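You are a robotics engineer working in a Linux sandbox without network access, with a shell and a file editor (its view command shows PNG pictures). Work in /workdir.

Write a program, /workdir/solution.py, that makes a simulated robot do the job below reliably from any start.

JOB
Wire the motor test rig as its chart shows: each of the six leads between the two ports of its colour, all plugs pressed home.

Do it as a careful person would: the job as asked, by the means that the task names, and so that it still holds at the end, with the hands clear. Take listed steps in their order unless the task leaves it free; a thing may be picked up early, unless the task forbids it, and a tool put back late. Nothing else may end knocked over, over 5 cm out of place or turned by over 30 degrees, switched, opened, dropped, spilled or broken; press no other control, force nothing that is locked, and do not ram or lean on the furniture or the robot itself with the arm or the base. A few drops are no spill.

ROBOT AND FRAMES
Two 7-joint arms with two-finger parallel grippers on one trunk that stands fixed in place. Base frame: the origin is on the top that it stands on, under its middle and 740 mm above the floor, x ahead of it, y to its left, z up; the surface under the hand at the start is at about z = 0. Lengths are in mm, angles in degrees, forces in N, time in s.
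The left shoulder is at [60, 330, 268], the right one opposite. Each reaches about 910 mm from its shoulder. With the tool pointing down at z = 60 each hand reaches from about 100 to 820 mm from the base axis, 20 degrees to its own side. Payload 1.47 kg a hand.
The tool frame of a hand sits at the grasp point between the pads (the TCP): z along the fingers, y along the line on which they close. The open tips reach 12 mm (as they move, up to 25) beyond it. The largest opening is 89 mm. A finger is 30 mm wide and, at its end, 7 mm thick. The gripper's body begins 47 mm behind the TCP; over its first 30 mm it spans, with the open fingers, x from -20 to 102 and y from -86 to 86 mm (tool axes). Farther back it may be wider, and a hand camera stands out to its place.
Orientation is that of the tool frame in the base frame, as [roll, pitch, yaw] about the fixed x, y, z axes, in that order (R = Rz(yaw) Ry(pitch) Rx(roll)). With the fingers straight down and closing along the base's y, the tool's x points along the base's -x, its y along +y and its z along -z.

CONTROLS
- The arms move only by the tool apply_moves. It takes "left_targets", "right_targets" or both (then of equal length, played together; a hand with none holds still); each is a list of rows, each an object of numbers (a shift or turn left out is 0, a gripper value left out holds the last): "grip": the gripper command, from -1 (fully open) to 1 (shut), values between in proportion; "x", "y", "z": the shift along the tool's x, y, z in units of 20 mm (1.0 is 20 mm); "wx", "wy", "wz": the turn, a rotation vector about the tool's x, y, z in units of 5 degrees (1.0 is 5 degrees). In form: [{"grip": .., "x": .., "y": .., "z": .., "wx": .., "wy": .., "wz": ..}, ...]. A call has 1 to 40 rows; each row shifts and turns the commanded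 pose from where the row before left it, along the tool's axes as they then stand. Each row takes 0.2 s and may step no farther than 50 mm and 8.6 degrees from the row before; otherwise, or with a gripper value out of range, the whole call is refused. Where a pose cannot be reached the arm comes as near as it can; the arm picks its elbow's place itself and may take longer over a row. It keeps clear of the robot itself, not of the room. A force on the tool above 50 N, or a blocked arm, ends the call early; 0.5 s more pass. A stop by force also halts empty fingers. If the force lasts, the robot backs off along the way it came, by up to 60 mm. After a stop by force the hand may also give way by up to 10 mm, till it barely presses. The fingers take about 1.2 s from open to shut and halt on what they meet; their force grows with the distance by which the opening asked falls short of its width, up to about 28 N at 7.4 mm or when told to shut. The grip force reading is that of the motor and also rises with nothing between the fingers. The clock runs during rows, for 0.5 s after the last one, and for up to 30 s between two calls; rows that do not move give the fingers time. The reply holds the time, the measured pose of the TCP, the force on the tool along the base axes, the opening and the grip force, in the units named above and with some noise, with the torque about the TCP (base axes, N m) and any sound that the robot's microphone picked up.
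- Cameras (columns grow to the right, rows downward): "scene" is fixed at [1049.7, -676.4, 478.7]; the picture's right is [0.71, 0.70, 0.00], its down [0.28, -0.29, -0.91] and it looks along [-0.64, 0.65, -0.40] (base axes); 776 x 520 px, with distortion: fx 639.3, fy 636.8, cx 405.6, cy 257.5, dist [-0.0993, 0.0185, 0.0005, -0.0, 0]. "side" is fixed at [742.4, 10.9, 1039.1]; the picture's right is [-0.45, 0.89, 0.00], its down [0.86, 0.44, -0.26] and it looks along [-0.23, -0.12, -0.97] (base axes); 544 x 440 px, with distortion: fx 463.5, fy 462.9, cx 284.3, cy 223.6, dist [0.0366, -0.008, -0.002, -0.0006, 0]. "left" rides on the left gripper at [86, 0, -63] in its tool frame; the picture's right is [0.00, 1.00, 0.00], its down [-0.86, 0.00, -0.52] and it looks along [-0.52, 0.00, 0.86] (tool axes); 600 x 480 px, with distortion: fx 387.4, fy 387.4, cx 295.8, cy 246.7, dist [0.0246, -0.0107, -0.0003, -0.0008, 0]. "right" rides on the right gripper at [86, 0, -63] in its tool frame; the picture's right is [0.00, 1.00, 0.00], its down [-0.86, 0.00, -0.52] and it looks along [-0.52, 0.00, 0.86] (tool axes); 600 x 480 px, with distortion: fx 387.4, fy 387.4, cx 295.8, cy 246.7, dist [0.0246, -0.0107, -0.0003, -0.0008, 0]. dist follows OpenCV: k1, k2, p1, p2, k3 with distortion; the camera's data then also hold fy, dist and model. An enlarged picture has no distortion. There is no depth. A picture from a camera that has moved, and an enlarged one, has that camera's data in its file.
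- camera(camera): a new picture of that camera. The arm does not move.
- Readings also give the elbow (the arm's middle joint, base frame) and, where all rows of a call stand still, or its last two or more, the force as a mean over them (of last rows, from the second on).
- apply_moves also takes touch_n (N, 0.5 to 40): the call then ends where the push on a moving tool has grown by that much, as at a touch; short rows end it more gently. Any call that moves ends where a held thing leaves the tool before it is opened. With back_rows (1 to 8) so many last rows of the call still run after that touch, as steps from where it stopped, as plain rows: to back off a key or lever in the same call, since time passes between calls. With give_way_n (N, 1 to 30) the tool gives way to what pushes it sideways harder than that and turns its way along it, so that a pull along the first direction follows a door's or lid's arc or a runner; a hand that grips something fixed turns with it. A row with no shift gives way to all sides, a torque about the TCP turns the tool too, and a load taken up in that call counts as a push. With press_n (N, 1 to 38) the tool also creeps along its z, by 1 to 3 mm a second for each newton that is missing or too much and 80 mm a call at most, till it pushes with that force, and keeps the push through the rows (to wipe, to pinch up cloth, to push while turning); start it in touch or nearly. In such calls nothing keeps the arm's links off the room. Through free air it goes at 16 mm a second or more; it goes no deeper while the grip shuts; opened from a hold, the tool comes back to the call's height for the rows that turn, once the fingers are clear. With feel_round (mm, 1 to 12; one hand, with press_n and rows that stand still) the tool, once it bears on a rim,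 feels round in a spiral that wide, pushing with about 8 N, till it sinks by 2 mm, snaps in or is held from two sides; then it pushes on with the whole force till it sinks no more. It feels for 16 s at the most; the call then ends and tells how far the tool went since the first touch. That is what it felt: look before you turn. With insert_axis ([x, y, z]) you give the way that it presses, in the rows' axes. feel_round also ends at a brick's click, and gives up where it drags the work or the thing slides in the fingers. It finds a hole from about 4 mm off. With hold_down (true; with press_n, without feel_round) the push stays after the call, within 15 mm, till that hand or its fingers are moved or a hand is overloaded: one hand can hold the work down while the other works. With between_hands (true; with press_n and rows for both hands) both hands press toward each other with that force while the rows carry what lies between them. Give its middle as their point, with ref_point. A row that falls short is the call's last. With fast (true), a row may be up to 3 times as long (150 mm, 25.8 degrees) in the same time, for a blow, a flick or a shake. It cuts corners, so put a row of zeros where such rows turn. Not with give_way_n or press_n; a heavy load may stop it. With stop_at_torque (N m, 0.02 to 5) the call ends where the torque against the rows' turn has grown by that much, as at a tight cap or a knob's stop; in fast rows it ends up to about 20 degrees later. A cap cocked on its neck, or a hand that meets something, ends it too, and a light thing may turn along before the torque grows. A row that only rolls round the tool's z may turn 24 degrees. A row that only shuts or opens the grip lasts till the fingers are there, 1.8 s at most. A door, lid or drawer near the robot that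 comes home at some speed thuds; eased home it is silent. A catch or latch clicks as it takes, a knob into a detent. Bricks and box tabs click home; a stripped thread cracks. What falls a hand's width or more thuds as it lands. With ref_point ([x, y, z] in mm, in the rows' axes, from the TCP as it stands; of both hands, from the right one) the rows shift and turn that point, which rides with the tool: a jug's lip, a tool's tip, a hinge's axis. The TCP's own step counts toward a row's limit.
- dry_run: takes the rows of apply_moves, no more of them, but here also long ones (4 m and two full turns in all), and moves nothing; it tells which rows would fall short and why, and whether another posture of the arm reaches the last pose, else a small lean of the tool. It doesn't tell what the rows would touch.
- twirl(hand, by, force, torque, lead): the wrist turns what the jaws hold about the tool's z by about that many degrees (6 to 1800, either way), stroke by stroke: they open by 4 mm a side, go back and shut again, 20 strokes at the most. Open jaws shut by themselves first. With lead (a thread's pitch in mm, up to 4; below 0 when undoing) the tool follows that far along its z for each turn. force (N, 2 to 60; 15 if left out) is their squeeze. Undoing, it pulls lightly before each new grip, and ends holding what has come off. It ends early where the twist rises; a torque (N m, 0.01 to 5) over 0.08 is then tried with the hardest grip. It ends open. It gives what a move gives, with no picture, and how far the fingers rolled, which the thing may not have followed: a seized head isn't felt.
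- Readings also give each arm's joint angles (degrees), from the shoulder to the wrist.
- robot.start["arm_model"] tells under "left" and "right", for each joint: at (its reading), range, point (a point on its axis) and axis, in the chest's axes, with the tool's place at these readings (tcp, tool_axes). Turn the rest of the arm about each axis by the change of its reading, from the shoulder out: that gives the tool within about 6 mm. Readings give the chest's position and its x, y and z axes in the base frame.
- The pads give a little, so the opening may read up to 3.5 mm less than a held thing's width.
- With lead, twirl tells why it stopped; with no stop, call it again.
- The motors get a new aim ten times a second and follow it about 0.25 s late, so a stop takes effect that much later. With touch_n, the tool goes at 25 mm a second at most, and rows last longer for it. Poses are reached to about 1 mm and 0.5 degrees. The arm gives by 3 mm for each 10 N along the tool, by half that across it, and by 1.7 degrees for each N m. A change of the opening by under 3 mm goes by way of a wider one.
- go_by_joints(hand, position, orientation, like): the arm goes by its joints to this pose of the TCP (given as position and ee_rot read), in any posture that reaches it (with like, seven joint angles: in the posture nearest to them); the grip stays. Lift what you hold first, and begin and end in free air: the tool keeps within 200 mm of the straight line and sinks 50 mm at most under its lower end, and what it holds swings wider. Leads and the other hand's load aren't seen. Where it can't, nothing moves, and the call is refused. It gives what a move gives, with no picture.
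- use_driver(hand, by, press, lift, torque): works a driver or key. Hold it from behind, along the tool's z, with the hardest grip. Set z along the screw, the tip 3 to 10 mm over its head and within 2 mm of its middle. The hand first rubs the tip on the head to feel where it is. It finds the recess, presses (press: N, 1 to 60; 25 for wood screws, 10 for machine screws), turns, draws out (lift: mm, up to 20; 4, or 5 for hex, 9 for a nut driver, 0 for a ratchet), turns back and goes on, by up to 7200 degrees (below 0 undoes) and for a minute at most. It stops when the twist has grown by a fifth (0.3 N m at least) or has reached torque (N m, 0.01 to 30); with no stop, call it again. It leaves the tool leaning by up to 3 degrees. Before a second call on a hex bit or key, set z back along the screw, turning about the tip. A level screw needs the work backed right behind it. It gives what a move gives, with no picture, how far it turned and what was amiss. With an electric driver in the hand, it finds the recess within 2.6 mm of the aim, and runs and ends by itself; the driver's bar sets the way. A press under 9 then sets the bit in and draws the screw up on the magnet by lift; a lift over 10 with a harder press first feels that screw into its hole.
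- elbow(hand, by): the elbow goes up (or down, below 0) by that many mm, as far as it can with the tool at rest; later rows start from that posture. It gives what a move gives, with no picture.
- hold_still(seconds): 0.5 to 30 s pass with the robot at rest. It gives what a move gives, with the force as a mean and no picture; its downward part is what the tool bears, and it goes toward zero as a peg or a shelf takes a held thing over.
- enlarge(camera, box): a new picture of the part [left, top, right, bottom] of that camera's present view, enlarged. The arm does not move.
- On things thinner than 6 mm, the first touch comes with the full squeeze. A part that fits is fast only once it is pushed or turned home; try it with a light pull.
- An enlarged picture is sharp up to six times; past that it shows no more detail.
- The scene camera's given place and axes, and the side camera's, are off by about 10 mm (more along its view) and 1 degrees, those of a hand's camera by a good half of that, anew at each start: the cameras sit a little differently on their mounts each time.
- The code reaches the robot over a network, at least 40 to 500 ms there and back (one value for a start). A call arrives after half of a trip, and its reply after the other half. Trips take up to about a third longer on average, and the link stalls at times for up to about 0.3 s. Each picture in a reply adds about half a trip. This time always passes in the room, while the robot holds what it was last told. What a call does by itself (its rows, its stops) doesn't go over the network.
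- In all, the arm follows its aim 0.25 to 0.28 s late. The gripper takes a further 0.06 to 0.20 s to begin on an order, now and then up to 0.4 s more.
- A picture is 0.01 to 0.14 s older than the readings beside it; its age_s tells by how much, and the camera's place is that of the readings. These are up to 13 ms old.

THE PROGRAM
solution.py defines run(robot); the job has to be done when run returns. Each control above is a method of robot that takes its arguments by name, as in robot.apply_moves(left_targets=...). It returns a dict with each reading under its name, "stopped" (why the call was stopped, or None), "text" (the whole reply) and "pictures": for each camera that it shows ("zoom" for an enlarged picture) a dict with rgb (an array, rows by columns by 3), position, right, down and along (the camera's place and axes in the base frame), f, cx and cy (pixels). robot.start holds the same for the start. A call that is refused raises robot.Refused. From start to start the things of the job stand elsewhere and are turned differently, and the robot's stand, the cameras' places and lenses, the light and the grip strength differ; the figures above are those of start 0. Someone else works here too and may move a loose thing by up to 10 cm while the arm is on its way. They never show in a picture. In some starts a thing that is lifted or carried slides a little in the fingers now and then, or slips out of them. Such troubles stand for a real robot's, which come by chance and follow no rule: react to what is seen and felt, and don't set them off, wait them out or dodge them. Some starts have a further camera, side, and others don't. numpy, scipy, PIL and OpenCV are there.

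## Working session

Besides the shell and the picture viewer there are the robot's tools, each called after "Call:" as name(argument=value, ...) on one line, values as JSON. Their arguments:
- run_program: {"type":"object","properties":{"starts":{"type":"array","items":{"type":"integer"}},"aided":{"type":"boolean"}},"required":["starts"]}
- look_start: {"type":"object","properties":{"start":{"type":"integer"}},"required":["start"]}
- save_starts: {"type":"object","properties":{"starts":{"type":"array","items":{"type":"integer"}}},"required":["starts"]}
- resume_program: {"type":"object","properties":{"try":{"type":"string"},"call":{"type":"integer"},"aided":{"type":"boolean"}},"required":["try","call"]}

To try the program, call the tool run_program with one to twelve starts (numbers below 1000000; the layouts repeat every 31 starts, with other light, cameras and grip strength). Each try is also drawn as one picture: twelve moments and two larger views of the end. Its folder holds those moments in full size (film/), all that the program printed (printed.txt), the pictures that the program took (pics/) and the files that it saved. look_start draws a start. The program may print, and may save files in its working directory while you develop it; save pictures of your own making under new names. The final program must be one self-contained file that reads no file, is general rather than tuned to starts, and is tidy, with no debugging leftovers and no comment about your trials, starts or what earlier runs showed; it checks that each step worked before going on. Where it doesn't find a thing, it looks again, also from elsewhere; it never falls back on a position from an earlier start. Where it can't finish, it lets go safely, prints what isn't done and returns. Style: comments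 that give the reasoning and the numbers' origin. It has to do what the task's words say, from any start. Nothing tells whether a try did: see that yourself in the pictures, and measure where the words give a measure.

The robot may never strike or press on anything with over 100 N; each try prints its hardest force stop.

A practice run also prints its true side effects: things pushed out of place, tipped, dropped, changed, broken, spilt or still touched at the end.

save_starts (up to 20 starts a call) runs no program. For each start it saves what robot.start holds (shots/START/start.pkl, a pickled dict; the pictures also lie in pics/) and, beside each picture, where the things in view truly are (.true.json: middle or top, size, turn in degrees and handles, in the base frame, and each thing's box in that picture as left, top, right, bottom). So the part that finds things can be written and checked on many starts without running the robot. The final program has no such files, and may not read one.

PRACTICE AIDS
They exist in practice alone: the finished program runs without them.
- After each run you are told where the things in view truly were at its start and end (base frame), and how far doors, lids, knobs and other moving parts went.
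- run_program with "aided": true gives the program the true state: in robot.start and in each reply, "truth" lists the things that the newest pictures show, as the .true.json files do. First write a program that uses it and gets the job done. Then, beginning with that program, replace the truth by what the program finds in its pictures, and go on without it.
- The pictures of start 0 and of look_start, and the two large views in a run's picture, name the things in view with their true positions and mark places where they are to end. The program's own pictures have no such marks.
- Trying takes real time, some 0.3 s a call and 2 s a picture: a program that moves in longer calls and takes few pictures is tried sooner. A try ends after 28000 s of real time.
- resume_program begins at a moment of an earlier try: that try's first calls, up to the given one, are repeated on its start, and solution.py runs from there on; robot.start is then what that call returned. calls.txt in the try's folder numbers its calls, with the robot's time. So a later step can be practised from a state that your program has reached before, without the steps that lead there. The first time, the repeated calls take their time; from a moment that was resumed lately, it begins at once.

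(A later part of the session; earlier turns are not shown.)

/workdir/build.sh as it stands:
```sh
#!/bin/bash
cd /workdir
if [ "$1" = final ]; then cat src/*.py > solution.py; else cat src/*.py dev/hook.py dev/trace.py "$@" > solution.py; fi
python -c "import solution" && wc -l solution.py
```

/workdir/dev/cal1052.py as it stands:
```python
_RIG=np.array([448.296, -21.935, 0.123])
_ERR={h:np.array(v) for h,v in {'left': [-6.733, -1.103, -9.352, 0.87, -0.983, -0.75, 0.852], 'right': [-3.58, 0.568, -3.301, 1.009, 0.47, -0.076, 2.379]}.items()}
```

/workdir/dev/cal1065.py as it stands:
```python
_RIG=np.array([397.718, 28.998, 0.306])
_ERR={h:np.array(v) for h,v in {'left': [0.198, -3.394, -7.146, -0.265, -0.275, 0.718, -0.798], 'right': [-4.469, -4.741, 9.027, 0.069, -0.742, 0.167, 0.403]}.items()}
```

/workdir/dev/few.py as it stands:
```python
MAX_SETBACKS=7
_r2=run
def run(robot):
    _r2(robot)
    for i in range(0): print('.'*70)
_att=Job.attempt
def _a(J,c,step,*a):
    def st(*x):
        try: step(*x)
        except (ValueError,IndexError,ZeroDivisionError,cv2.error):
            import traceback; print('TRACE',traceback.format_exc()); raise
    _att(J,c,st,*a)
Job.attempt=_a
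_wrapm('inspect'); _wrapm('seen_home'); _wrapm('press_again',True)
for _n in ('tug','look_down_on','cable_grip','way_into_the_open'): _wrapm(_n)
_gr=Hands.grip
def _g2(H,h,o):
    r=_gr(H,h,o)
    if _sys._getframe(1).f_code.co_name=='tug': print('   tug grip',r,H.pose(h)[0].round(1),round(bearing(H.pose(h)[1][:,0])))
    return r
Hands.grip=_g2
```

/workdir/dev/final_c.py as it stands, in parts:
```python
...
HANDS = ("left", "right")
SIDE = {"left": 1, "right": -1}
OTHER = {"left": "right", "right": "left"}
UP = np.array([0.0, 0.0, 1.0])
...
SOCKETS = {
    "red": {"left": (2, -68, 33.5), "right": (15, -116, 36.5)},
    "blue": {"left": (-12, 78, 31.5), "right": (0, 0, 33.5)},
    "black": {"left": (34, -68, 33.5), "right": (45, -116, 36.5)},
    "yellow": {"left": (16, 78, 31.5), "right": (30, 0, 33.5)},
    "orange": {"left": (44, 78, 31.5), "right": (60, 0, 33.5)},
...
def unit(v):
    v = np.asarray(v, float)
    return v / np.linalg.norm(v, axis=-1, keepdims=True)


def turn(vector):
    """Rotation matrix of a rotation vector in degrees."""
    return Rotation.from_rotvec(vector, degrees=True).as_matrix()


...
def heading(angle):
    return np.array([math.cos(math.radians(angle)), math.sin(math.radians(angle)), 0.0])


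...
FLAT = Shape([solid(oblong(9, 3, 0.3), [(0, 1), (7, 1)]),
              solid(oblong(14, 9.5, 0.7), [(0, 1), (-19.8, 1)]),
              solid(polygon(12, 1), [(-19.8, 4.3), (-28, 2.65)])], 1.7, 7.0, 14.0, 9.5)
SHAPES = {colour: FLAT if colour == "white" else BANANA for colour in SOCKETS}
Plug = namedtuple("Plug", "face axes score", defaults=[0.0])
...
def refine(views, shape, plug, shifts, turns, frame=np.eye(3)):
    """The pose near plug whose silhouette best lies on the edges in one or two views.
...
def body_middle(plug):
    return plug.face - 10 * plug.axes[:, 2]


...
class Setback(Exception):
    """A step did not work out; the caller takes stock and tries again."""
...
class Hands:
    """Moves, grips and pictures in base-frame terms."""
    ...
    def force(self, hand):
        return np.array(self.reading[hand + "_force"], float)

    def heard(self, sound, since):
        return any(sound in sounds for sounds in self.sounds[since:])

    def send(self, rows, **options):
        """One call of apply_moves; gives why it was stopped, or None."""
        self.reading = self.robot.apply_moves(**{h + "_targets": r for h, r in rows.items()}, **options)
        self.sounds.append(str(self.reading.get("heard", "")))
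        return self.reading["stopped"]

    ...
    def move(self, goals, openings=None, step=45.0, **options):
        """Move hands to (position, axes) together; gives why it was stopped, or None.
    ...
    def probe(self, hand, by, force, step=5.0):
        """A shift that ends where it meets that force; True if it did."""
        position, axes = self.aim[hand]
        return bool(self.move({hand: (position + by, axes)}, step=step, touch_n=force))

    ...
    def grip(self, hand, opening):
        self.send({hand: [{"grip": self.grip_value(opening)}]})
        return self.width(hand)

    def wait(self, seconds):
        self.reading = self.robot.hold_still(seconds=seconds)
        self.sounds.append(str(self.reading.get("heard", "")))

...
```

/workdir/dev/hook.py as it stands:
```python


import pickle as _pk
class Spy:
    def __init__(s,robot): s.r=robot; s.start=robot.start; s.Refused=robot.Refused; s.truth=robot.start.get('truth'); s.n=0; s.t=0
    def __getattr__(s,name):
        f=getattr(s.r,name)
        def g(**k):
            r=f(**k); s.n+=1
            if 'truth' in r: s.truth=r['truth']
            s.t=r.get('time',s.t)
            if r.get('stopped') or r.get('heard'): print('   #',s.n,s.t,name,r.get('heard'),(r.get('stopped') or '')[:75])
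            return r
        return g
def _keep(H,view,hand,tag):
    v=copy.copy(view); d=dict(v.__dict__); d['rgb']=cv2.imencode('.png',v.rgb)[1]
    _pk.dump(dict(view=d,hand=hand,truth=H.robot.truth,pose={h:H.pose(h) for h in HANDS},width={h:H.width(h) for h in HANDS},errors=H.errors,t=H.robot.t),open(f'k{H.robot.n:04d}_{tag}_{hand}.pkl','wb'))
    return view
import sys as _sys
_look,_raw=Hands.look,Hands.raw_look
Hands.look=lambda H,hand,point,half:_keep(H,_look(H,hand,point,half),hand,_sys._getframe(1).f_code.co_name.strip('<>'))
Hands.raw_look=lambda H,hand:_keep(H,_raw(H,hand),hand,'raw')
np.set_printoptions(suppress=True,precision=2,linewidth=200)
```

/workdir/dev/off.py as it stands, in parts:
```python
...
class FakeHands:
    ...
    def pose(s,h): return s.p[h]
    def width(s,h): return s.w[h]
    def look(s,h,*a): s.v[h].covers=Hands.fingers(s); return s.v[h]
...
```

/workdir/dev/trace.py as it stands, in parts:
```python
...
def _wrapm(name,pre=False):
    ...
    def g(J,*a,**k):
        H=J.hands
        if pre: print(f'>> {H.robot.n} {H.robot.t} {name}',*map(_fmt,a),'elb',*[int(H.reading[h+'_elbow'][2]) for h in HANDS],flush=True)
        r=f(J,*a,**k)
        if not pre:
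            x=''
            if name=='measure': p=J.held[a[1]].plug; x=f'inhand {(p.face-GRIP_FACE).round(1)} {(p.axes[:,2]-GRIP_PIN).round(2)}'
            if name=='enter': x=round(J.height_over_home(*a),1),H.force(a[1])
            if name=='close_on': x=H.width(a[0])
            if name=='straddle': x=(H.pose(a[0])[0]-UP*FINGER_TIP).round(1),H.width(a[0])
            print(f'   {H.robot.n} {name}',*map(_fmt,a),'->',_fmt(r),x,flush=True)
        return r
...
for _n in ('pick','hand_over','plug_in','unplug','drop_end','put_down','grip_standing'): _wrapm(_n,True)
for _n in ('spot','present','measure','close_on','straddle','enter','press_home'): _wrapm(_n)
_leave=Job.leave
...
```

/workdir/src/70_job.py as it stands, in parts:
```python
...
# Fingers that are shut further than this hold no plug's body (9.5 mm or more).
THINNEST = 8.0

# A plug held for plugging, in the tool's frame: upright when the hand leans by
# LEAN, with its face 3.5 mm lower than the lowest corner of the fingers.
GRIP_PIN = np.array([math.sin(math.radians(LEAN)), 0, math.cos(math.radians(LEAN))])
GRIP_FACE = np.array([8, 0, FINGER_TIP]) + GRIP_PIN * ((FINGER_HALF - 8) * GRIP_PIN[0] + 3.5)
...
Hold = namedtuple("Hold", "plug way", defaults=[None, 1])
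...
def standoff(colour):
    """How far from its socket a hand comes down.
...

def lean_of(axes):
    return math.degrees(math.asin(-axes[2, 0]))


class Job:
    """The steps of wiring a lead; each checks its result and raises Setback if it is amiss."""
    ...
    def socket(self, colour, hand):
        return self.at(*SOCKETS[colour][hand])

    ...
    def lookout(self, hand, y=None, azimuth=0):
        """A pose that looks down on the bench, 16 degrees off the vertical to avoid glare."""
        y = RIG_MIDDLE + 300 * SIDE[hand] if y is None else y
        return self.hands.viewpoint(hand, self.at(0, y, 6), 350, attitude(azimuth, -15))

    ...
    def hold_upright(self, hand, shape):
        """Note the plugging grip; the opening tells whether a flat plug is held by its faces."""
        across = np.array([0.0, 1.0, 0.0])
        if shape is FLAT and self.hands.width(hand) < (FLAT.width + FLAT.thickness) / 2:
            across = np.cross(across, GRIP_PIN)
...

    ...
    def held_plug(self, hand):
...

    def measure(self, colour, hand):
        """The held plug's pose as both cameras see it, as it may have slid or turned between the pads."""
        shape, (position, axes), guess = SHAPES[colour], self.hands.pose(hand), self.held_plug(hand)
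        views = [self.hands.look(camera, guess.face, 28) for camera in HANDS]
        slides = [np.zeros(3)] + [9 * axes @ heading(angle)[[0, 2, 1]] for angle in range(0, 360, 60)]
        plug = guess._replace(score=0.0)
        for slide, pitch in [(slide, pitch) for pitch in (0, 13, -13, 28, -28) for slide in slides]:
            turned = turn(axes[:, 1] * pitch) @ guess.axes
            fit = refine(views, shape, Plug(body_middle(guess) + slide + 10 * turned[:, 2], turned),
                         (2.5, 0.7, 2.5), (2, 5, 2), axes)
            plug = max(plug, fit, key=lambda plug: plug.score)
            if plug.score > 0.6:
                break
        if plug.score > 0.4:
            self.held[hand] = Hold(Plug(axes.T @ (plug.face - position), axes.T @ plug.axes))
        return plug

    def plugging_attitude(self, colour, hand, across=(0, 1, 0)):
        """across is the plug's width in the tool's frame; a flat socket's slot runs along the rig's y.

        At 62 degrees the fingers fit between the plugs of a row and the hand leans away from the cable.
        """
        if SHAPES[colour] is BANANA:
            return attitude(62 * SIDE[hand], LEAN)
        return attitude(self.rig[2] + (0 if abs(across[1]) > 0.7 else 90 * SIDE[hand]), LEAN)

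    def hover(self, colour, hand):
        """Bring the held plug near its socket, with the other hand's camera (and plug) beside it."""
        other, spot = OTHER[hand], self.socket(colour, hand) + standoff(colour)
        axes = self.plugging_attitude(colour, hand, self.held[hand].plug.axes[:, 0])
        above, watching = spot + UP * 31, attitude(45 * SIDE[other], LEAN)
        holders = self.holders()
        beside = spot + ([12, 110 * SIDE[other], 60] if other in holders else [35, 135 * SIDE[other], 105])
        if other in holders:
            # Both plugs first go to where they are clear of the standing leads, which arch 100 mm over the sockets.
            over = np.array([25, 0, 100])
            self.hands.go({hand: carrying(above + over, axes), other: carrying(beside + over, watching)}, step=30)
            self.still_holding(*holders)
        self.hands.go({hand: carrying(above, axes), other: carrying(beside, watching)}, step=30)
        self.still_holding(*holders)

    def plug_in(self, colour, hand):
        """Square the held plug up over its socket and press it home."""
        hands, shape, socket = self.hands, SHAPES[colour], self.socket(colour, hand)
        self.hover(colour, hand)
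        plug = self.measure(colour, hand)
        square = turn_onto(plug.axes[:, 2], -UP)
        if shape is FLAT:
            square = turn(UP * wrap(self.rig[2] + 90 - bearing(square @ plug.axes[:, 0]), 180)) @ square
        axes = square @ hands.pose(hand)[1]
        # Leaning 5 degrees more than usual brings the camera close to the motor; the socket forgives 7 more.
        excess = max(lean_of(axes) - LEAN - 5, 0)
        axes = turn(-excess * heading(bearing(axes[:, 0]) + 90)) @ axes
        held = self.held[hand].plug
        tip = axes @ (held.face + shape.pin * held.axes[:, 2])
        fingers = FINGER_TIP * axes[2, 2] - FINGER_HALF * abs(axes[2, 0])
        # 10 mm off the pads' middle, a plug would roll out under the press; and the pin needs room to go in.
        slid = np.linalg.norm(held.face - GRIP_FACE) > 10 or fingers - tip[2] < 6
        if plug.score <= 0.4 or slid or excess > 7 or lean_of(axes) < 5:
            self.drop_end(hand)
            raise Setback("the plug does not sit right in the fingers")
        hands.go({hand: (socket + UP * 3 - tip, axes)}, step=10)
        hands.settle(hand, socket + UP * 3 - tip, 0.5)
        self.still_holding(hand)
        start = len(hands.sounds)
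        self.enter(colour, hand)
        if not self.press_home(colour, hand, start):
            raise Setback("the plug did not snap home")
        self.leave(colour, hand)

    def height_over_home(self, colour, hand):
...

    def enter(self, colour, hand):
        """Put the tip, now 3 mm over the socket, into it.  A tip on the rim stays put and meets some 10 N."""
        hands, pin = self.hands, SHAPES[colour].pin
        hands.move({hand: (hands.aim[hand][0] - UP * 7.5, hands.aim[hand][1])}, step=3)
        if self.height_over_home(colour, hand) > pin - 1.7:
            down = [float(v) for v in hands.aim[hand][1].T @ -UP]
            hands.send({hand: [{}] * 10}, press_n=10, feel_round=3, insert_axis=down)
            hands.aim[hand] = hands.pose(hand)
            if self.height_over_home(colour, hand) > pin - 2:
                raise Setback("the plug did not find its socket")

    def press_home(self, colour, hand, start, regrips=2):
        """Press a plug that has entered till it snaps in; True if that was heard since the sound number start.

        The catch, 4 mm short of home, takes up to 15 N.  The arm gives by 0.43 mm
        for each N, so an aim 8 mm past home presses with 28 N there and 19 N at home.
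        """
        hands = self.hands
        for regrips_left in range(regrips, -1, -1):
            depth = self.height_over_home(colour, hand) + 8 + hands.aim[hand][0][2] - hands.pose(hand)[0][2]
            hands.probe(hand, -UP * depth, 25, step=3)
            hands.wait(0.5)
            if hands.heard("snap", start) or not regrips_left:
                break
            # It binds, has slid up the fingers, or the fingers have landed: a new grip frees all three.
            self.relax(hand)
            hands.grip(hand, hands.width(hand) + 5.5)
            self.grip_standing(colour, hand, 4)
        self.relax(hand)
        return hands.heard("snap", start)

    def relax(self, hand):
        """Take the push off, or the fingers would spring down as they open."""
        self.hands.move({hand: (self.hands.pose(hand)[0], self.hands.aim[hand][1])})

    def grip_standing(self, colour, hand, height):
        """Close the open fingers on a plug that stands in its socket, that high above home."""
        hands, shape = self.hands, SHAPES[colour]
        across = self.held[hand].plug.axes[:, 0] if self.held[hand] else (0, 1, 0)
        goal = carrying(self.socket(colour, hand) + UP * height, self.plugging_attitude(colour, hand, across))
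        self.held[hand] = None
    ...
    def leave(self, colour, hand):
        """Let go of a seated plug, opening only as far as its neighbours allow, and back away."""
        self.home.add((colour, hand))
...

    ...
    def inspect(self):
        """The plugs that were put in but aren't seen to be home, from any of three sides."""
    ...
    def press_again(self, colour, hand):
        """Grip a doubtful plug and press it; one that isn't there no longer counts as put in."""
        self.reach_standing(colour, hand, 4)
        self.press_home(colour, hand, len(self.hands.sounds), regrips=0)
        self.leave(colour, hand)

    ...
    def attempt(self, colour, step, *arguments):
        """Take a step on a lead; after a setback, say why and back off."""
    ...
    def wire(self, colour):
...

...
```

```bash
cd /workdir && rm -rf src_029 && cp -r src src_029 && python3 - <<'E'
f='src/70_job.py'
s=open(f).read()
def sub(a,b):
    global s
    assert s.count(a)==1,(a,s.count(a)); s=s.replace(a,b)
def between(a,b,new):
    global s
    i=s.index(a); j=s.index(b,i); s=s[:i]+new+s[j:]
sub('''THINNEST = 8.0
''','''THINNEST = 8.0
# A fit of a held plug that scores more than this is the true one; the motor's outlines can mimic one up to 0.64.
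SURE_FIT = 0.66
''')
between('    def measure(self, colour, hand):','    def plugging_attitude(','''    def fit_held(self, colour, hand):
        """The held plug in the tool's frame as both cameras see it; it may have slid or turned between the pads."""
        shape, (position, axes), guess = SHAPES[colour], self.hands.pose(hand), self.held_plug(hand)
        views = [self.hands.look(camera, guess.face, 28) for camera in HANDS]
        # The hand's own camera leaves little open but the distance, so that is varied first.
        sight = unit(guess.face - views[HANDS.index(hand)].place)
        slides = [by * sight for by in (0, 3, -3, 6, -6)]
        slides += [9 * axes @ heading(angle)[[0, 2, 1]] for angle in range(0, 360, 60)]
        fits = []
        for pitch, slide in product((0, 13, -13, 28, -28), slides):
            turned = turn(axes[:, 1] * pitch) @ guess.axes
            fit = refine(views, shape, Plug(body_middle(guess) + slide + 10 * turned[:, 2], turned),
                         (2.5, 0.7, 2.5), (2, 5, 2), axes)
            fits.append(Plug(axes.T @ (fit.face - position), axes.T @ fit.axes, fit.score))
            if fit.score > SURE_FIT:
                break
        return max(fits, key=likelihood)

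    def measure(self, colour, hand):
        """Hover by the socket and note how the plug sits in the hand; False if it can't be made out."""
        fits = []
        # A second look, further from the standing leads, has another background.
        for aside in ([0, 0, 0], [25, -25 * SIDE[hand], 20 - 10 * (self.setbacks % 3)]):
            self.hover(colour, hand, self.socket(colour, hand) + standoff(colour) + aside)
            fits.append(self.fit_held(colour, hand))
            if fits[-1].score > SURE_FIT:
                break
        plug = max(fits, key=likelihood)
        if plug.score > 0.4:
            self.held[hand] = Hold(plug)
        return plug.score > 0.4

''')
sub('''def lean_of(axes):''','''def likelihood(held):
    """Among doubtful fits of a held plug, one that has hardly turned in the fingers is the likelier."""
    return held.score if held.score > SURE_FIT else held.score - np.linalg.norm(held.axes[:, 2] - GRIP_PIN) / 3


def lean_of(axes):''')
sub('''    def hover(self, colour, hand):
        """Bring the held plug near its socket, with the other hand's camera (and plug) beside it."""
        other, spot = OTHER[hand], self.socket(colour, hand) + standoff(colour)
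        axes = self.plugging_attitude(colour, hand, self.held[hand].plug.axes[:, 0])
''','''    def hover(self, colour, hand, spot):
        """Bring the held plug over a spot, with the other hand's camera (and plug) beside it."""
        other, axes = OTHER[hand], self.plugging_attitude(colour, hand, self.held[hand].plug.axes[:, 0])
''')
sub('''        self.hover(colour, hand)
        plug = self.measure(colour, hand)
''','''        seen, plug = self.measure(colour, hand), self.held_plug(hand)
''')
sub('if plug.score <= 0.4 or slid or','if not seen or slid or')
between('    def enter(self, colour, hand):','    def relax(self, hand):','''    def enter(self, colour, hand):
        """Put the tip, now 3 mm over the socket, into it.  A tip on the rim stays put and meets some 10 N."""
        hands = self.hands
        hands.move({hand: (hands.aim[hand][0] - UP * 7.5, hands.aim[hand][1])}, step=3)
        if self.height_over_home(colour, hand) > SHAPES[colour].pin - 1.7:
            self.feel_for_socket(hand)

    def feel_for_socket(self, hand):
        hands = self.hands
        down = [float(v) for v in hands.aim[hand][1].T @ -UP]
        hands.send({hand: [{}] * 10}, press_n=10, feel_round=4, insert_axis=down)
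        hands.aim[hand] = hands.pose(hand)
        if not self.pin_is_caught(hand):
            raise Setback("the plug did not find its socket")

    def pin_is_caught(self, hand):
        """A pin in its socket resists a nudge across the pads; one on the rim slides, with under 3 N of friction."""
        hands, (position, axes) = self.hands, self.hands.aim[hand]
        caught = hands.probe(hand, 4.5 * math.copysign(1, axes[0, 1]) * axes[:, 1], 5, step=1.5)
        hands.move({hand: (position, axes)})
        return caught

    def press_home(self, colour, hand, start, retries=2):
        """Press a plug that has entered till it snaps in; True if that was heard since the sound number start.

        The catch, 4 mm short of home, takes up to 15 N.  The arm gives by 0.43 mm
        for each N, so an aim 8 mm past home presses with 28 N there and 19 N at home.
        """
        hands = self.hands
        for retries_left in range(retries, -1, -1):
            depth = self.height_over_home(colour, hand) + 8 + hands.aim[hand][0][2] - hands.pose(hand)[0][2]
            hands.probe(hand, -UP * depth, 25, step=3)
            hands.wait(0.5)
            self.relax(hand)
            if hands.heard("snap", start) or not retries_left:
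                break
            if self.pin_is_caught(hand):
                # It binds, has slid up the fingers, or the fingers have landed: a new grip frees all three.
                hands.grip(hand, hands.width(hand) + 5.5)
                self.grip_standing(colour, hand, 4)
            else:
                self.feel_for_socket(hand)
        return hands.heard("snap", start)

''')
sub('regrips=0)','retries=0)')
open(f,'w').write(s)
E
python3 - <<'E'
import re
s=open('/workdir/dev/trace.py').read()
s=s.replace("if name=='measure': p=J.held[a[1]].plug; x=f'inhand {(p.face-GRIP_FACE).round(1)} {(p.axes[:,2]-GRIP_PIN).round(2)}'","if name=='fit_held': x=f'inhand {(r.face-GRIP_FACE).round(1)} {(r.axes[:,2]-GRIP_PIN).round(2)}'\n            if name=='pin_is_caught': x=H.force(a[0])")
s=s.replace("'present','measure',","'present','fit_held','pin_is_caught',")
open('/workdir/dev/trace.py','w').write(s)
E
cat > dev/x_steps2.py <<'E'

def run(robot):
    R=Spy(robot); H=Hands(R); H.errors=_ERR; J=Job(H,_RIG); h='left'; c='white'
    J.home={(c,h) for c in SOCKETS for h in HANDS}-{(c,h)}
    for k in HANDS: J.tint[k]=np.array([200.,170,130])
    J.hold_upright(h,FLAT)
    # the wrong belief of that try: tip 3 mm over the socket
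    p,A=H.pose(h); P=J.held[h].plug
    J.held[h]=Hold(Plug(A.T@(J.socket(c,h)+UP*10-p),P.axes))
    def step(c):
        start=len(H.sounds); J.enter(c,h)
        if not J.press_home(c,h,start): raise Setback('no snap')
        J.leave(c,h)
    J.attempt(c,step); J.wire(c)
    H.move({h:J.lookout(h) for h in HANDS}); J.inspect()
Job.seen_home=lambda J,c,h,f=Job.seen_home: True if c!='white' else f(J,c,h)
E
./build.sh dev/few.py dev/cal1065.py dev/x_steps2.py
```

```text
1746 solution.py
```

Call:
resume_program(try="029_start1065", call=443)

```text
start 1065: the program ran to its end; ended at 727 s after 22 calls; force stops 0; side effects: none; picture: runs/032_start1065/film.png
truly, at the start (base frame, mm): red lead middle [338.0, -264.0, 3.0]; red plug middle [448.0, -266.0, 6.0], turned -91.0 degrees; red plug middle [228.0, -261.0, 6.0], turned 89.0 degrees; black lead middle [365.0, -344.0, 3.0]; black plug middle [475.0, -342.0, 6.0], turned -89.0 degrees; black plug middle [254.0, -347.0, 6.0], turned 91.0 degrees; blue lead middle [305.0, 260.0, 3.0]; blue plug middle [415.0, 250.0, 6.0], turned -95.0 degrees; blue plug middle [195.0, 270.0, 6.0], turned 85.0 degrees; yellow lead middle [315.0, 348.0, 3.0]; yellow plug middle [424.0, 330.0, 6.0], turned -99.0 degrees; yellow plug middle [206.0, 366.0, 6.0], turned 81.0 degrees; orange lead middle [373.0, 310.0, 3.0]; orange plug middle [482.0, 327.0, 6.0], turned -81.0 degrees; orange plug middle [264.0, 293.0, 6.0], turned 99.0 degrees; sensor lead middle [385.0, -304.0, 3.0]
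truly, at the end (base frame, mm): red lead middle [420.0, -57.0, 83.0]; red plug middle [413.0, -87.0, 45.0], turned -159.0 degrees; red plug middle [400.0, -39.0, 42.0], turned 14.0 degrees; black lead middle [444.0, -66.0, 103.0]; black plug middle [443.0, -87.0, 45.0], turned -172.0 degrees; black plug middle [432.0, -39.0, 42.0], turned 15.0 degrees; blue lead middle [401.0, 79.0, 95.0]; blue plug middle [386.0, 107.0, 40.0], turned 59.0 degrees; blue plug middle [398.0, 29.0, 42.0], turned 164.0 degrees; yellow lead middle [429.0, 80.0, 95.0]; yellow plug middle [414.0, 107.0, 40.0], turned 57.0 degrees; yellow plug middle [428.0, 29.0, 42.0], turned 163.0 degrees; orange lead middle [457.0, 81.0, 95.0]; orange plug middle [442.0, 107.0, 40.0], turned 60.0 degrees; orange plug middle [458.0, 29.0, 42.0], turned 164.0 degrees; sensor lead middle [455.0, 45.0, 92.0]
   3 enter white left -> None (np.float64(4.6), array([-1.2, -0.8,  4.5]))
   # 4 697.5 apply_moves None stopped in row 6 (left hand): the force on the tool changed by as much as w
   8 pin_is_caught left -> False [ 0.  -2.6  3.3]
   # 9 707.8 apply_moves snap stopped in row 10 (left hand): it sank and bears again, or is held from two
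   # 10 709.3 apply_moves None stopped in row 5 (left hand): the force on the tool changed by as much as w
   11 pin_is_caught left -> True [ 0.2 -0.1 -3.1]
   14 press_home white left 0 -> True 
   SEATED white left [-4.5 -0.8 -1.6] [-4.   0.8 10.9] 713.5
   21 seen_home white left -> True 
   22 seen_home white right -> True 
   22 inspect -> []
```

```bash
cd /workdir && ./build.sh dev/few.py dev/cal1052.py dev/x_steps2.py
```

```text
1746 solution.py
```

Call:
resume_program(try="029_start1052", call=443)

```text
start 1052: the program ran to its end; ended at 1396 s after 341 calls; force stops 0; side effects: none; picture: runs/033_start1052/film.png
truly, at the start (base frame, mm): red lead middle [365.0, -318.0, 3.0]; red plug middle [475.0, -326.0, 6.0], turned -94.0 degrees; red plug middle [255.0, -310.0, 6.0], turned 86.0 degrees; black lead middle [375.0, -394.0, 3.0]; black plug middle [485.0, -397.0, 6.0], turned -92.0 degrees; black plug middle [264.0, -389.0, 6.0], turned 88.0 degrees; blue lead middle [378.0, 204.0, 3.0]; blue plug middle [489.0, 205.0, 6.0], turned -90.0 degrees; blue plug middle [268.0, 204.0, 6.0], turned 90.0 degrees; yellow lead middle [295.0, 269.0, 4.0]; yellow plug middle [396.0, 315.0, 6.0], turned -65.0 degrees; yellow plug middle [193.0, 225.0, 6.0], turned 113.0 degrees; orange lead middle [403.0, 285.0, 3.0]; orange plug middle [511.0, 264.0, 6.0], turned -101.0 degrees; orange plug middle [294.0, 307.0, 6.0], turned 79.0 degrees; sensor lead middle [432.0, -363.0, 3.0]
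truly, at the end (base frame, mm): red lead middle [469.0, -108.0, 83.0]; red plug middle [463.0, -137.0, 45.0], turned -157.0 degrees; red plug middle [450.0, -89.0, 42.0], turned 13.0 degrees; black lead middle [491.0, -117.0, 103.0]; black plug middle [493.0, -137.0, 45.0], turned -162.0 degrees; black plug middle [482.0, -89.0, 42.0], turned 15.0 degrees; blue lead middle [451.0, 30.0, 95.0]; blue plug middle [436.0, 57.0, 40.0], turned 46.0 degrees; blue plug middle [448.0, -21.0, 42.0], turned 164.0 degrees; yellow lead middle [478.0, 35.0, 91.0]; yellow plug middle [464.0, 57.0, 40.0], turned 63.0 degrees; yellow plug middle [478.0, -21.0, 42.0], turned 164.0 degrees; orange lead middle [504.0, 37.0, 92.0]; orange plug middle [492.0, 57.0, 40.0], turned 59.0 degrees; orange plug middle [508.0, -21.0, 42.0], turned 164.0 degrees; sensor lead middle [466.0, 72.0, 70.0]
ight white [ 479.  -353.9    6. ] 140 [6] -> [] 
   220 spot left white [477.7 246.1   6. ] 140 [6] -> [] 
   225 spot right white [ 289.  -354.3    6. ] 120 [6] -> [] 
   230 spot left white [287.7 245.7   6. ] 120 [6] -> [] 
   236 spot right white [ 458.7 -191.9    6. ] 140 [6, 16, 42, 60] -> [] 
   240 spot left white [458.1  88.1   6. ] 140 [6, 16, 42, 60] -> [leftP([479.2  61.7  26.2] pin[-0.63 -0.73  0.26] w-42 s0.68)] 
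   243 look_down_on white leftP([479.2  61.7  26.2] pin[-0.63 -0.73  0.26] w-42 s0.68) -> P([481.1  64.2  35.7] pin[-0.65 -0.76  0.02] w-41 s0.76) 
   # 244 1231.8 apply_moves None stopped in row 2 (left hand): the force on the tool changed by as much as w
white lead: the way down to the lead is barred
>> 246 1236.1 pick white elb 496 556
   252 spot right white [ 479.  -353.9    6. ] 140 [6] -> [] 
   257 spot left white [477.7 246.1   6. ] 140 [6] -> [] 
   262 spot right white [ 289.  -354.3    6. ] 120 [6] -> [] 
   267 spot left white [287.7 245.7   6. ] 120 [6] -> [] 
   273 spot right white [ 458.7 -191.9    6. ] 140 [6, 16, 42, 60] -> [] 
   279 spot left white [458.1  88.1   6. ] 140 [6, 16, 42, 60] -> [] 
   285 spot right white [458.3 -46.9   6. ] 140 [6, 16, 42, 60] -> [] 
   291 spot right white [ 459.4 -521.9    6. ] 140 [6, 16, 42, 60] -> [] 
   297 spot left white [457.3 428.1   6. ] 140 [6, 16, 42, 60] -> [] 
white lead: the lead was not found
>> 298 1320.5 pick white elb 556 554
   304 spot right white [ 479.  -353.9    6. ] 140 [6] -> [rightP([ 527.  -238.4    3.6] pin[ 0.01 -1.    0.07] w0 s0.59)] 
   309 spot left white [477.7 246.1   6. ] 140 [6] -> [] 
   314 spot right white [ 289.  -354.3    6. ] 120 [6] -> [] 
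   319 spot left white [287.7 245.7   6. ] 120 [6] -> [] 
   325 spot right white [ 458.7 -191.9    6. ] 140 [6, 16, 42, 60] -> [] 
   330 spot left white [458.1  88.1   6. ] 140 [6, 16, 42, 60] -> [leftP([479.2  64.8  35.1] pin[-0.64 -0.77 -0.01] w-40 s0.66)] 
   333 look_down_on white leftP([479.2  64.8  35.1] pin[-0.64 -0.77 -0.01] w-40 s0.66) -> P([479.2  64.9  35.3] pin[-0.64 -0.77  0.01] w-40 s0.67) 
   334 cable_grip white left P([479.2  64.9  35.3] pin[-0.64 -0.77  0.01] w-40 s0.67) -> None 
   334 tug white left P([479.2  64.9  35.3] pin[-0.64 -0.77  0.01] w-40 s0.67) -> False 
   # 335 1381.4 apply_moves None stopped in row 2 (left hand): the force on the tool changed by as much as w
white lead: the way down to the lead is barred
>> 337 1385.7 put_down white elb 494 558
   341 inspect -> []
```

```bash
cd /workdir && ls src dev && head -c 9000 runs/033_start1052/printed.txt
```

```text
dev:
__pycache__
ba0.py
cal008.pkl
cal1034.py
cal1052.py
cal1065.py
callof.py
collect.py
dropw.py
env.py
ex_b.pkl
ex_w.pkl
few.py
final_a.py
final_b.py
final_c.py
first_white.py
force.py
hook.py
ik.py
kk.py
lib0.py
lib1.py
meas.py
off.py
peek.py
recal.py
skel.py
sum.sh
t_cal.py
t_chart.py
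t_col.py
t_dim.py
t_ex.py
t_hang.py
t_held.py
t_ik.py
t_lift.py
t_rig.py
t_seat.py
t_tab.py
t_top.py
t_tug.py
t_unseen.py
t_unseen2.py
t_wm.py
trace.py
vis0.py
whites.py
x_arch.py
x_mend.py
x_pinch.py
x_press.py
x_steps.py
x_steps2.py
x_white.py

src:
00_head.py
10_rig.py
20_plug.py
30_find.py
50_hands.py
60_survey.py
70_job.py
   3 enter white left -> None (np.float64(3.9), array([-0.4,  0. ,  2.3]))
   # 7 815.2 apply_moves None stopped in row 5 (left hand): the force on the tool changed by as much as w
   8 pin_is_caught left -> True [-0.1 -0.1  2.1]
>> 9 818.1 grip_standing white left 4 elb 359 447
   14 close_on left  -> False 17.3
white lead: the standing plug was missed
   # 17 830.9 apply_moves pop 
>> 20 839.7 unplug white right elb 536 555
>> 22 844.5 grip_standing white right 0 elb 536 404
   24 close_on right  -> False 0.0
white lead: the standing plug was missed
>> 28 859.6 pick white elb 537 556
   34 spot right white [ 479.  -353.9    6. ] 140 [6] -> [] 
   39 spot left white [477.7 246.1   6. ] 140 [6] -> [] 
   44 spot right white [ 289.  -354.3    6. ] 120 [6] -> [rightP([ 326.6 -263.5    2.4] pin[ 0.97 -0.18  0.17] w81 s0.71), rightP([ 325.5 -263.5    0.7] pin[ 0.96 -0.13  0.24] w86 s0.76)] 
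   49 spot left white [287.7 245.7   6. ] 120 [6] -> [] 
   55 spot right white [ 458.7 -191.9    6. ] 140 [6, 16, 42, 60] -> [] 
   61 spot left white [458.1  88.1   6. ] 140 [6, 16, 42, 60] -> [leftP([472.8  65.9  18.8] pin[-0.77 -0.56  0.31] w-23 s0.64), leftP([459.2  72.    6.5] pin[0.86 0.51 0.04] w121 s0.63)] 
   67 spot right white [458.3 -46.9   6. ] 140 [6, 16, 42, 60] -> [] 
   72 spot right white [ 459.4 -521.9    6. ] 140 [6, 16, 42, 60] -> [] 
   78 spot left white [457.3 428.1   6. ] 140 [6, 16, 42, 60] -> [] 
   81 look_down_on white leftP([472.8  65.9  18.8] pin[-0.77 -0.56  0.31] w-23 s0.64) -> P([477.   69.3  36.2] pin[-0.76 -0.65 -0.03] w-49 s0.69) 
   82 cable_grip white left P([477.   69.3  36.2] pin[-0.76 -0.65 -0.03] w-49 s0.69) -> None 
   82 tug white left P([477.   69.3  36.2] pin[-0.76 -0.65 -0.03] w-49 s0.69) -> False 
   # 83 952.2 apply_moves None stopped in row 1 (left hand): the force on the tool changed by as much as w
white lead: the way down to the lead is barred
>> 85 956.5 pick white elb 531 556
   91 spot right white [ 479.  -353.9    6. ] 140 [6] -> [] 
   96 spot left white [477.7 246.1   6. ] 140 [6] -> [] 
   101 spot right white [ 289.  -354.3    6. ] 120 [6] -> [] 
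   106 spot left white [287.7 245.7   6. ] 120 [6] -> [leftP([333.2 146.8   4.5] pin[0.94 0.28 0.21] w102 s0.64)] 
   112 spot right white [ 458.7 -191.9    6. ] 140 [6, 16, 42, 60] -> [] 
   118 spot left white [458.1  88.1   6. ] 140 [6, 16, 42, 60] -> [] 
   124 spot right white [458.3 -46.9   6. ] 140 [6, 16, 42, 60] -> [] 
   130 spot right white [ 459.4 -521.9    6. ] 140 [6, 16, 42, 60] -> [] 
   136 spot left white [457.3 428.1   6. ] 140 [6, 16, 42, 60] -> [] 
white lead: the plug is not where it seemed to be
>> 142 1054.7 pick white elb 530 556
   148 spot right white [ 479.  -353.9    6. ] 140 [6] -> [] 
   153 spot left white [477.7 246.1   6. ] 140 [6] -> [] 
   158 spot right white [ 289.  -354.3    6. ] 120 [6] -> [] 
   163 spot left white [287.7 245.7   6. ] 120 [6] -> [] 
   169 spot right white [ 458.7 -191.9    6. ] 140 [6, 16, 42, 60] -> [] 
   172 spot left white [458.1  88.1   6. ] 140 [6, 16, 42, 60] -> [] 
   178 spot right white [458.3 -46.9   6. ] 140 [6, 16, 42, 60] -> [rightP([ 527.1 -186.7    1.3] pin[-0.01 -0.98 -0.2 ] w0 s0.59)] 
   184 spot right white [ 459.4 -521.9    6. ] 140 [6, 16, 42, 60] -> [] 
   187 spot left white [457.3 428.1   6. ] 140 [6, 16, 42, 60] -> [] 
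   190 look_down_on white rightP([ 527.1 -186.7    1.3] pin[-0.01 -0.98 -0.2 ] w0 s0.59) -> P([ 527.6 -183.     8.7] pin[ 0.01 -1.    0.05] w0 s0.54) 
   191 cable_grip white right P([ 527.6 -183.     8.7] pin[ 0.01 -1.    0.05] w0 s0.54) -> None 
   191 tug white right P([ 527.6 -183.     8.7] pin[ 0.01 -1.    0.05] w0 s0.54) -> False 
   # 194 1148.2 apply_moves None stopped in row 9 (right hand): the force on the tool changed by as much as 
   # 199 1155.0 apply_moves None stopped in row 3 (right hand): the force on the tool changed by as much as 
   # 204 1161.8 apply_moves None stopped in row 3 (right hand): the force on the tool changed by as much as 
   205 straddle right 3.4252102178980603 -> None (array([ 554.1, -172.8,   12.1]), 20.7)
   206 close_on right  -> False 0.0
white lead: the fingers did not close on the plug
>> 209 1171.0 pick white elb 527 542
   215 spot right white [ 479.  -353.9    6. ] 140 [6] -> [] 
   220 spot left white [477.7 246.1   6. ] 140 [6] -> [] 
   225 spot right white [ 289.  -354.3    6. ] 120 [6] -> [] 
   230 spot left white [287.7 245.7   6. ] 120 [6] -> [] 
   236 spot right white [ 458.7 -191.9    6. ] 140 [6, 16, 42, 60] -> [] 
   240 spot left white [458.1  88.1   6. ] 140 [6, 16, 42, 60] -> [leftP([479.2  61.7  26.2] pin[-0.63 -0.73  0.26] w-42 s0.68)] 
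   243 look_down_on white leftP([479.2  61.7  26.2] pin[-0.63 -0.73  0.26] w-42 s0.68) -> P([481.1  64.2  35.7] pin[-0.65 -0.76  0.02] w-41 s0.76) 
   # 244 1231.8 apply_moves None stopped in row 2 (left hand): the force on the tool changed by as much as w
white lead: the way down to the lead is barred
>> 246 1236.1 pick white elb 496 556
   252 spot right white [ 479.  -353.9    6. ] 140 [6] -> [] 
   257 spot left white [477.7 246.1   6. ] 140 [6] -> [] 
   262 spot right white [ 289.  -354.3    6. ] 120 [6] -> [] 
   267 spot left white [287.7 245.7   6. ] 120 [6] -> [] 
   273 spot right white [ 458.7 -191.9    6. ] 140 [6, 16, 42, 60] -> [] 
   279 spot left white [458.1  88.1   6. ] 140 [6, 16, 42, 60] -> [] 
   285 spot right white [458.3 -46.9   6. ] 140 [6, 16, 42, 60] -> [] 
   291 spot right white [ 459.4 -521.9    6. ] 140 [6, 16, 42, 60] -> [] 
   297 spot left white [457.3 428.1   6. ] 140 [6, 16, 42, 60] -> [] 
white lead: the lead was not found
>> 298 1320.5 pick white elb 556 554
   304 spot right white [ 479.  -353.9    6. ] 140 [6] -> [rightP([ 527.  -238.4    3.6] pin[ 0.01 -1.    0.07] w0 s0.59)] 
   309 spot left white [477.7 246.1   6. ] 140 [6] -> [] 
   314 spot right white [ 289.  -354.3    6. ] 120 [6] -> [] 
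   319 spot left white [287.7 245.7   6. ] 120 [6] -> [] 
   325 spot right white [ 458.7 -191.9    6. ] 140 [6, 16, 42, 60] -> [] 
   330 spot left white [458.1  88.1   6. ] 140 [6, 16, 42, 60] -> [leftP([479.2  64.8  35.1] pin[-0.64 -0.77 -0.01] w-40 s0.66)] 
   333 look_down_on white leftP([479.2  64.8  35.1] pin[-0.64 -0.77 -0.01] w-40 s0.66) -> P([479.2  64.9  35.3] pin[-0.64 -0.77  0.01] w-40 s0.67) 
   334 cable_grip white left P([479.2  64.9  35.3] pin[-0.64 -0.77  0.01] w-40 s0.67) -> None 
   334 tug white left P([479.2  64.9  35.3] pin[-0.64 -0.77  0.01] w-40 s0.67) -> False 
   # 335 1381.4 apply_moves None stopped in row 2 (left hand): the force on the tool changed by as much as w
white lead: the way down to the lead is barred
>> 337 1385.7 put_down white elb 494 558
   341 inspect -> [] 
```

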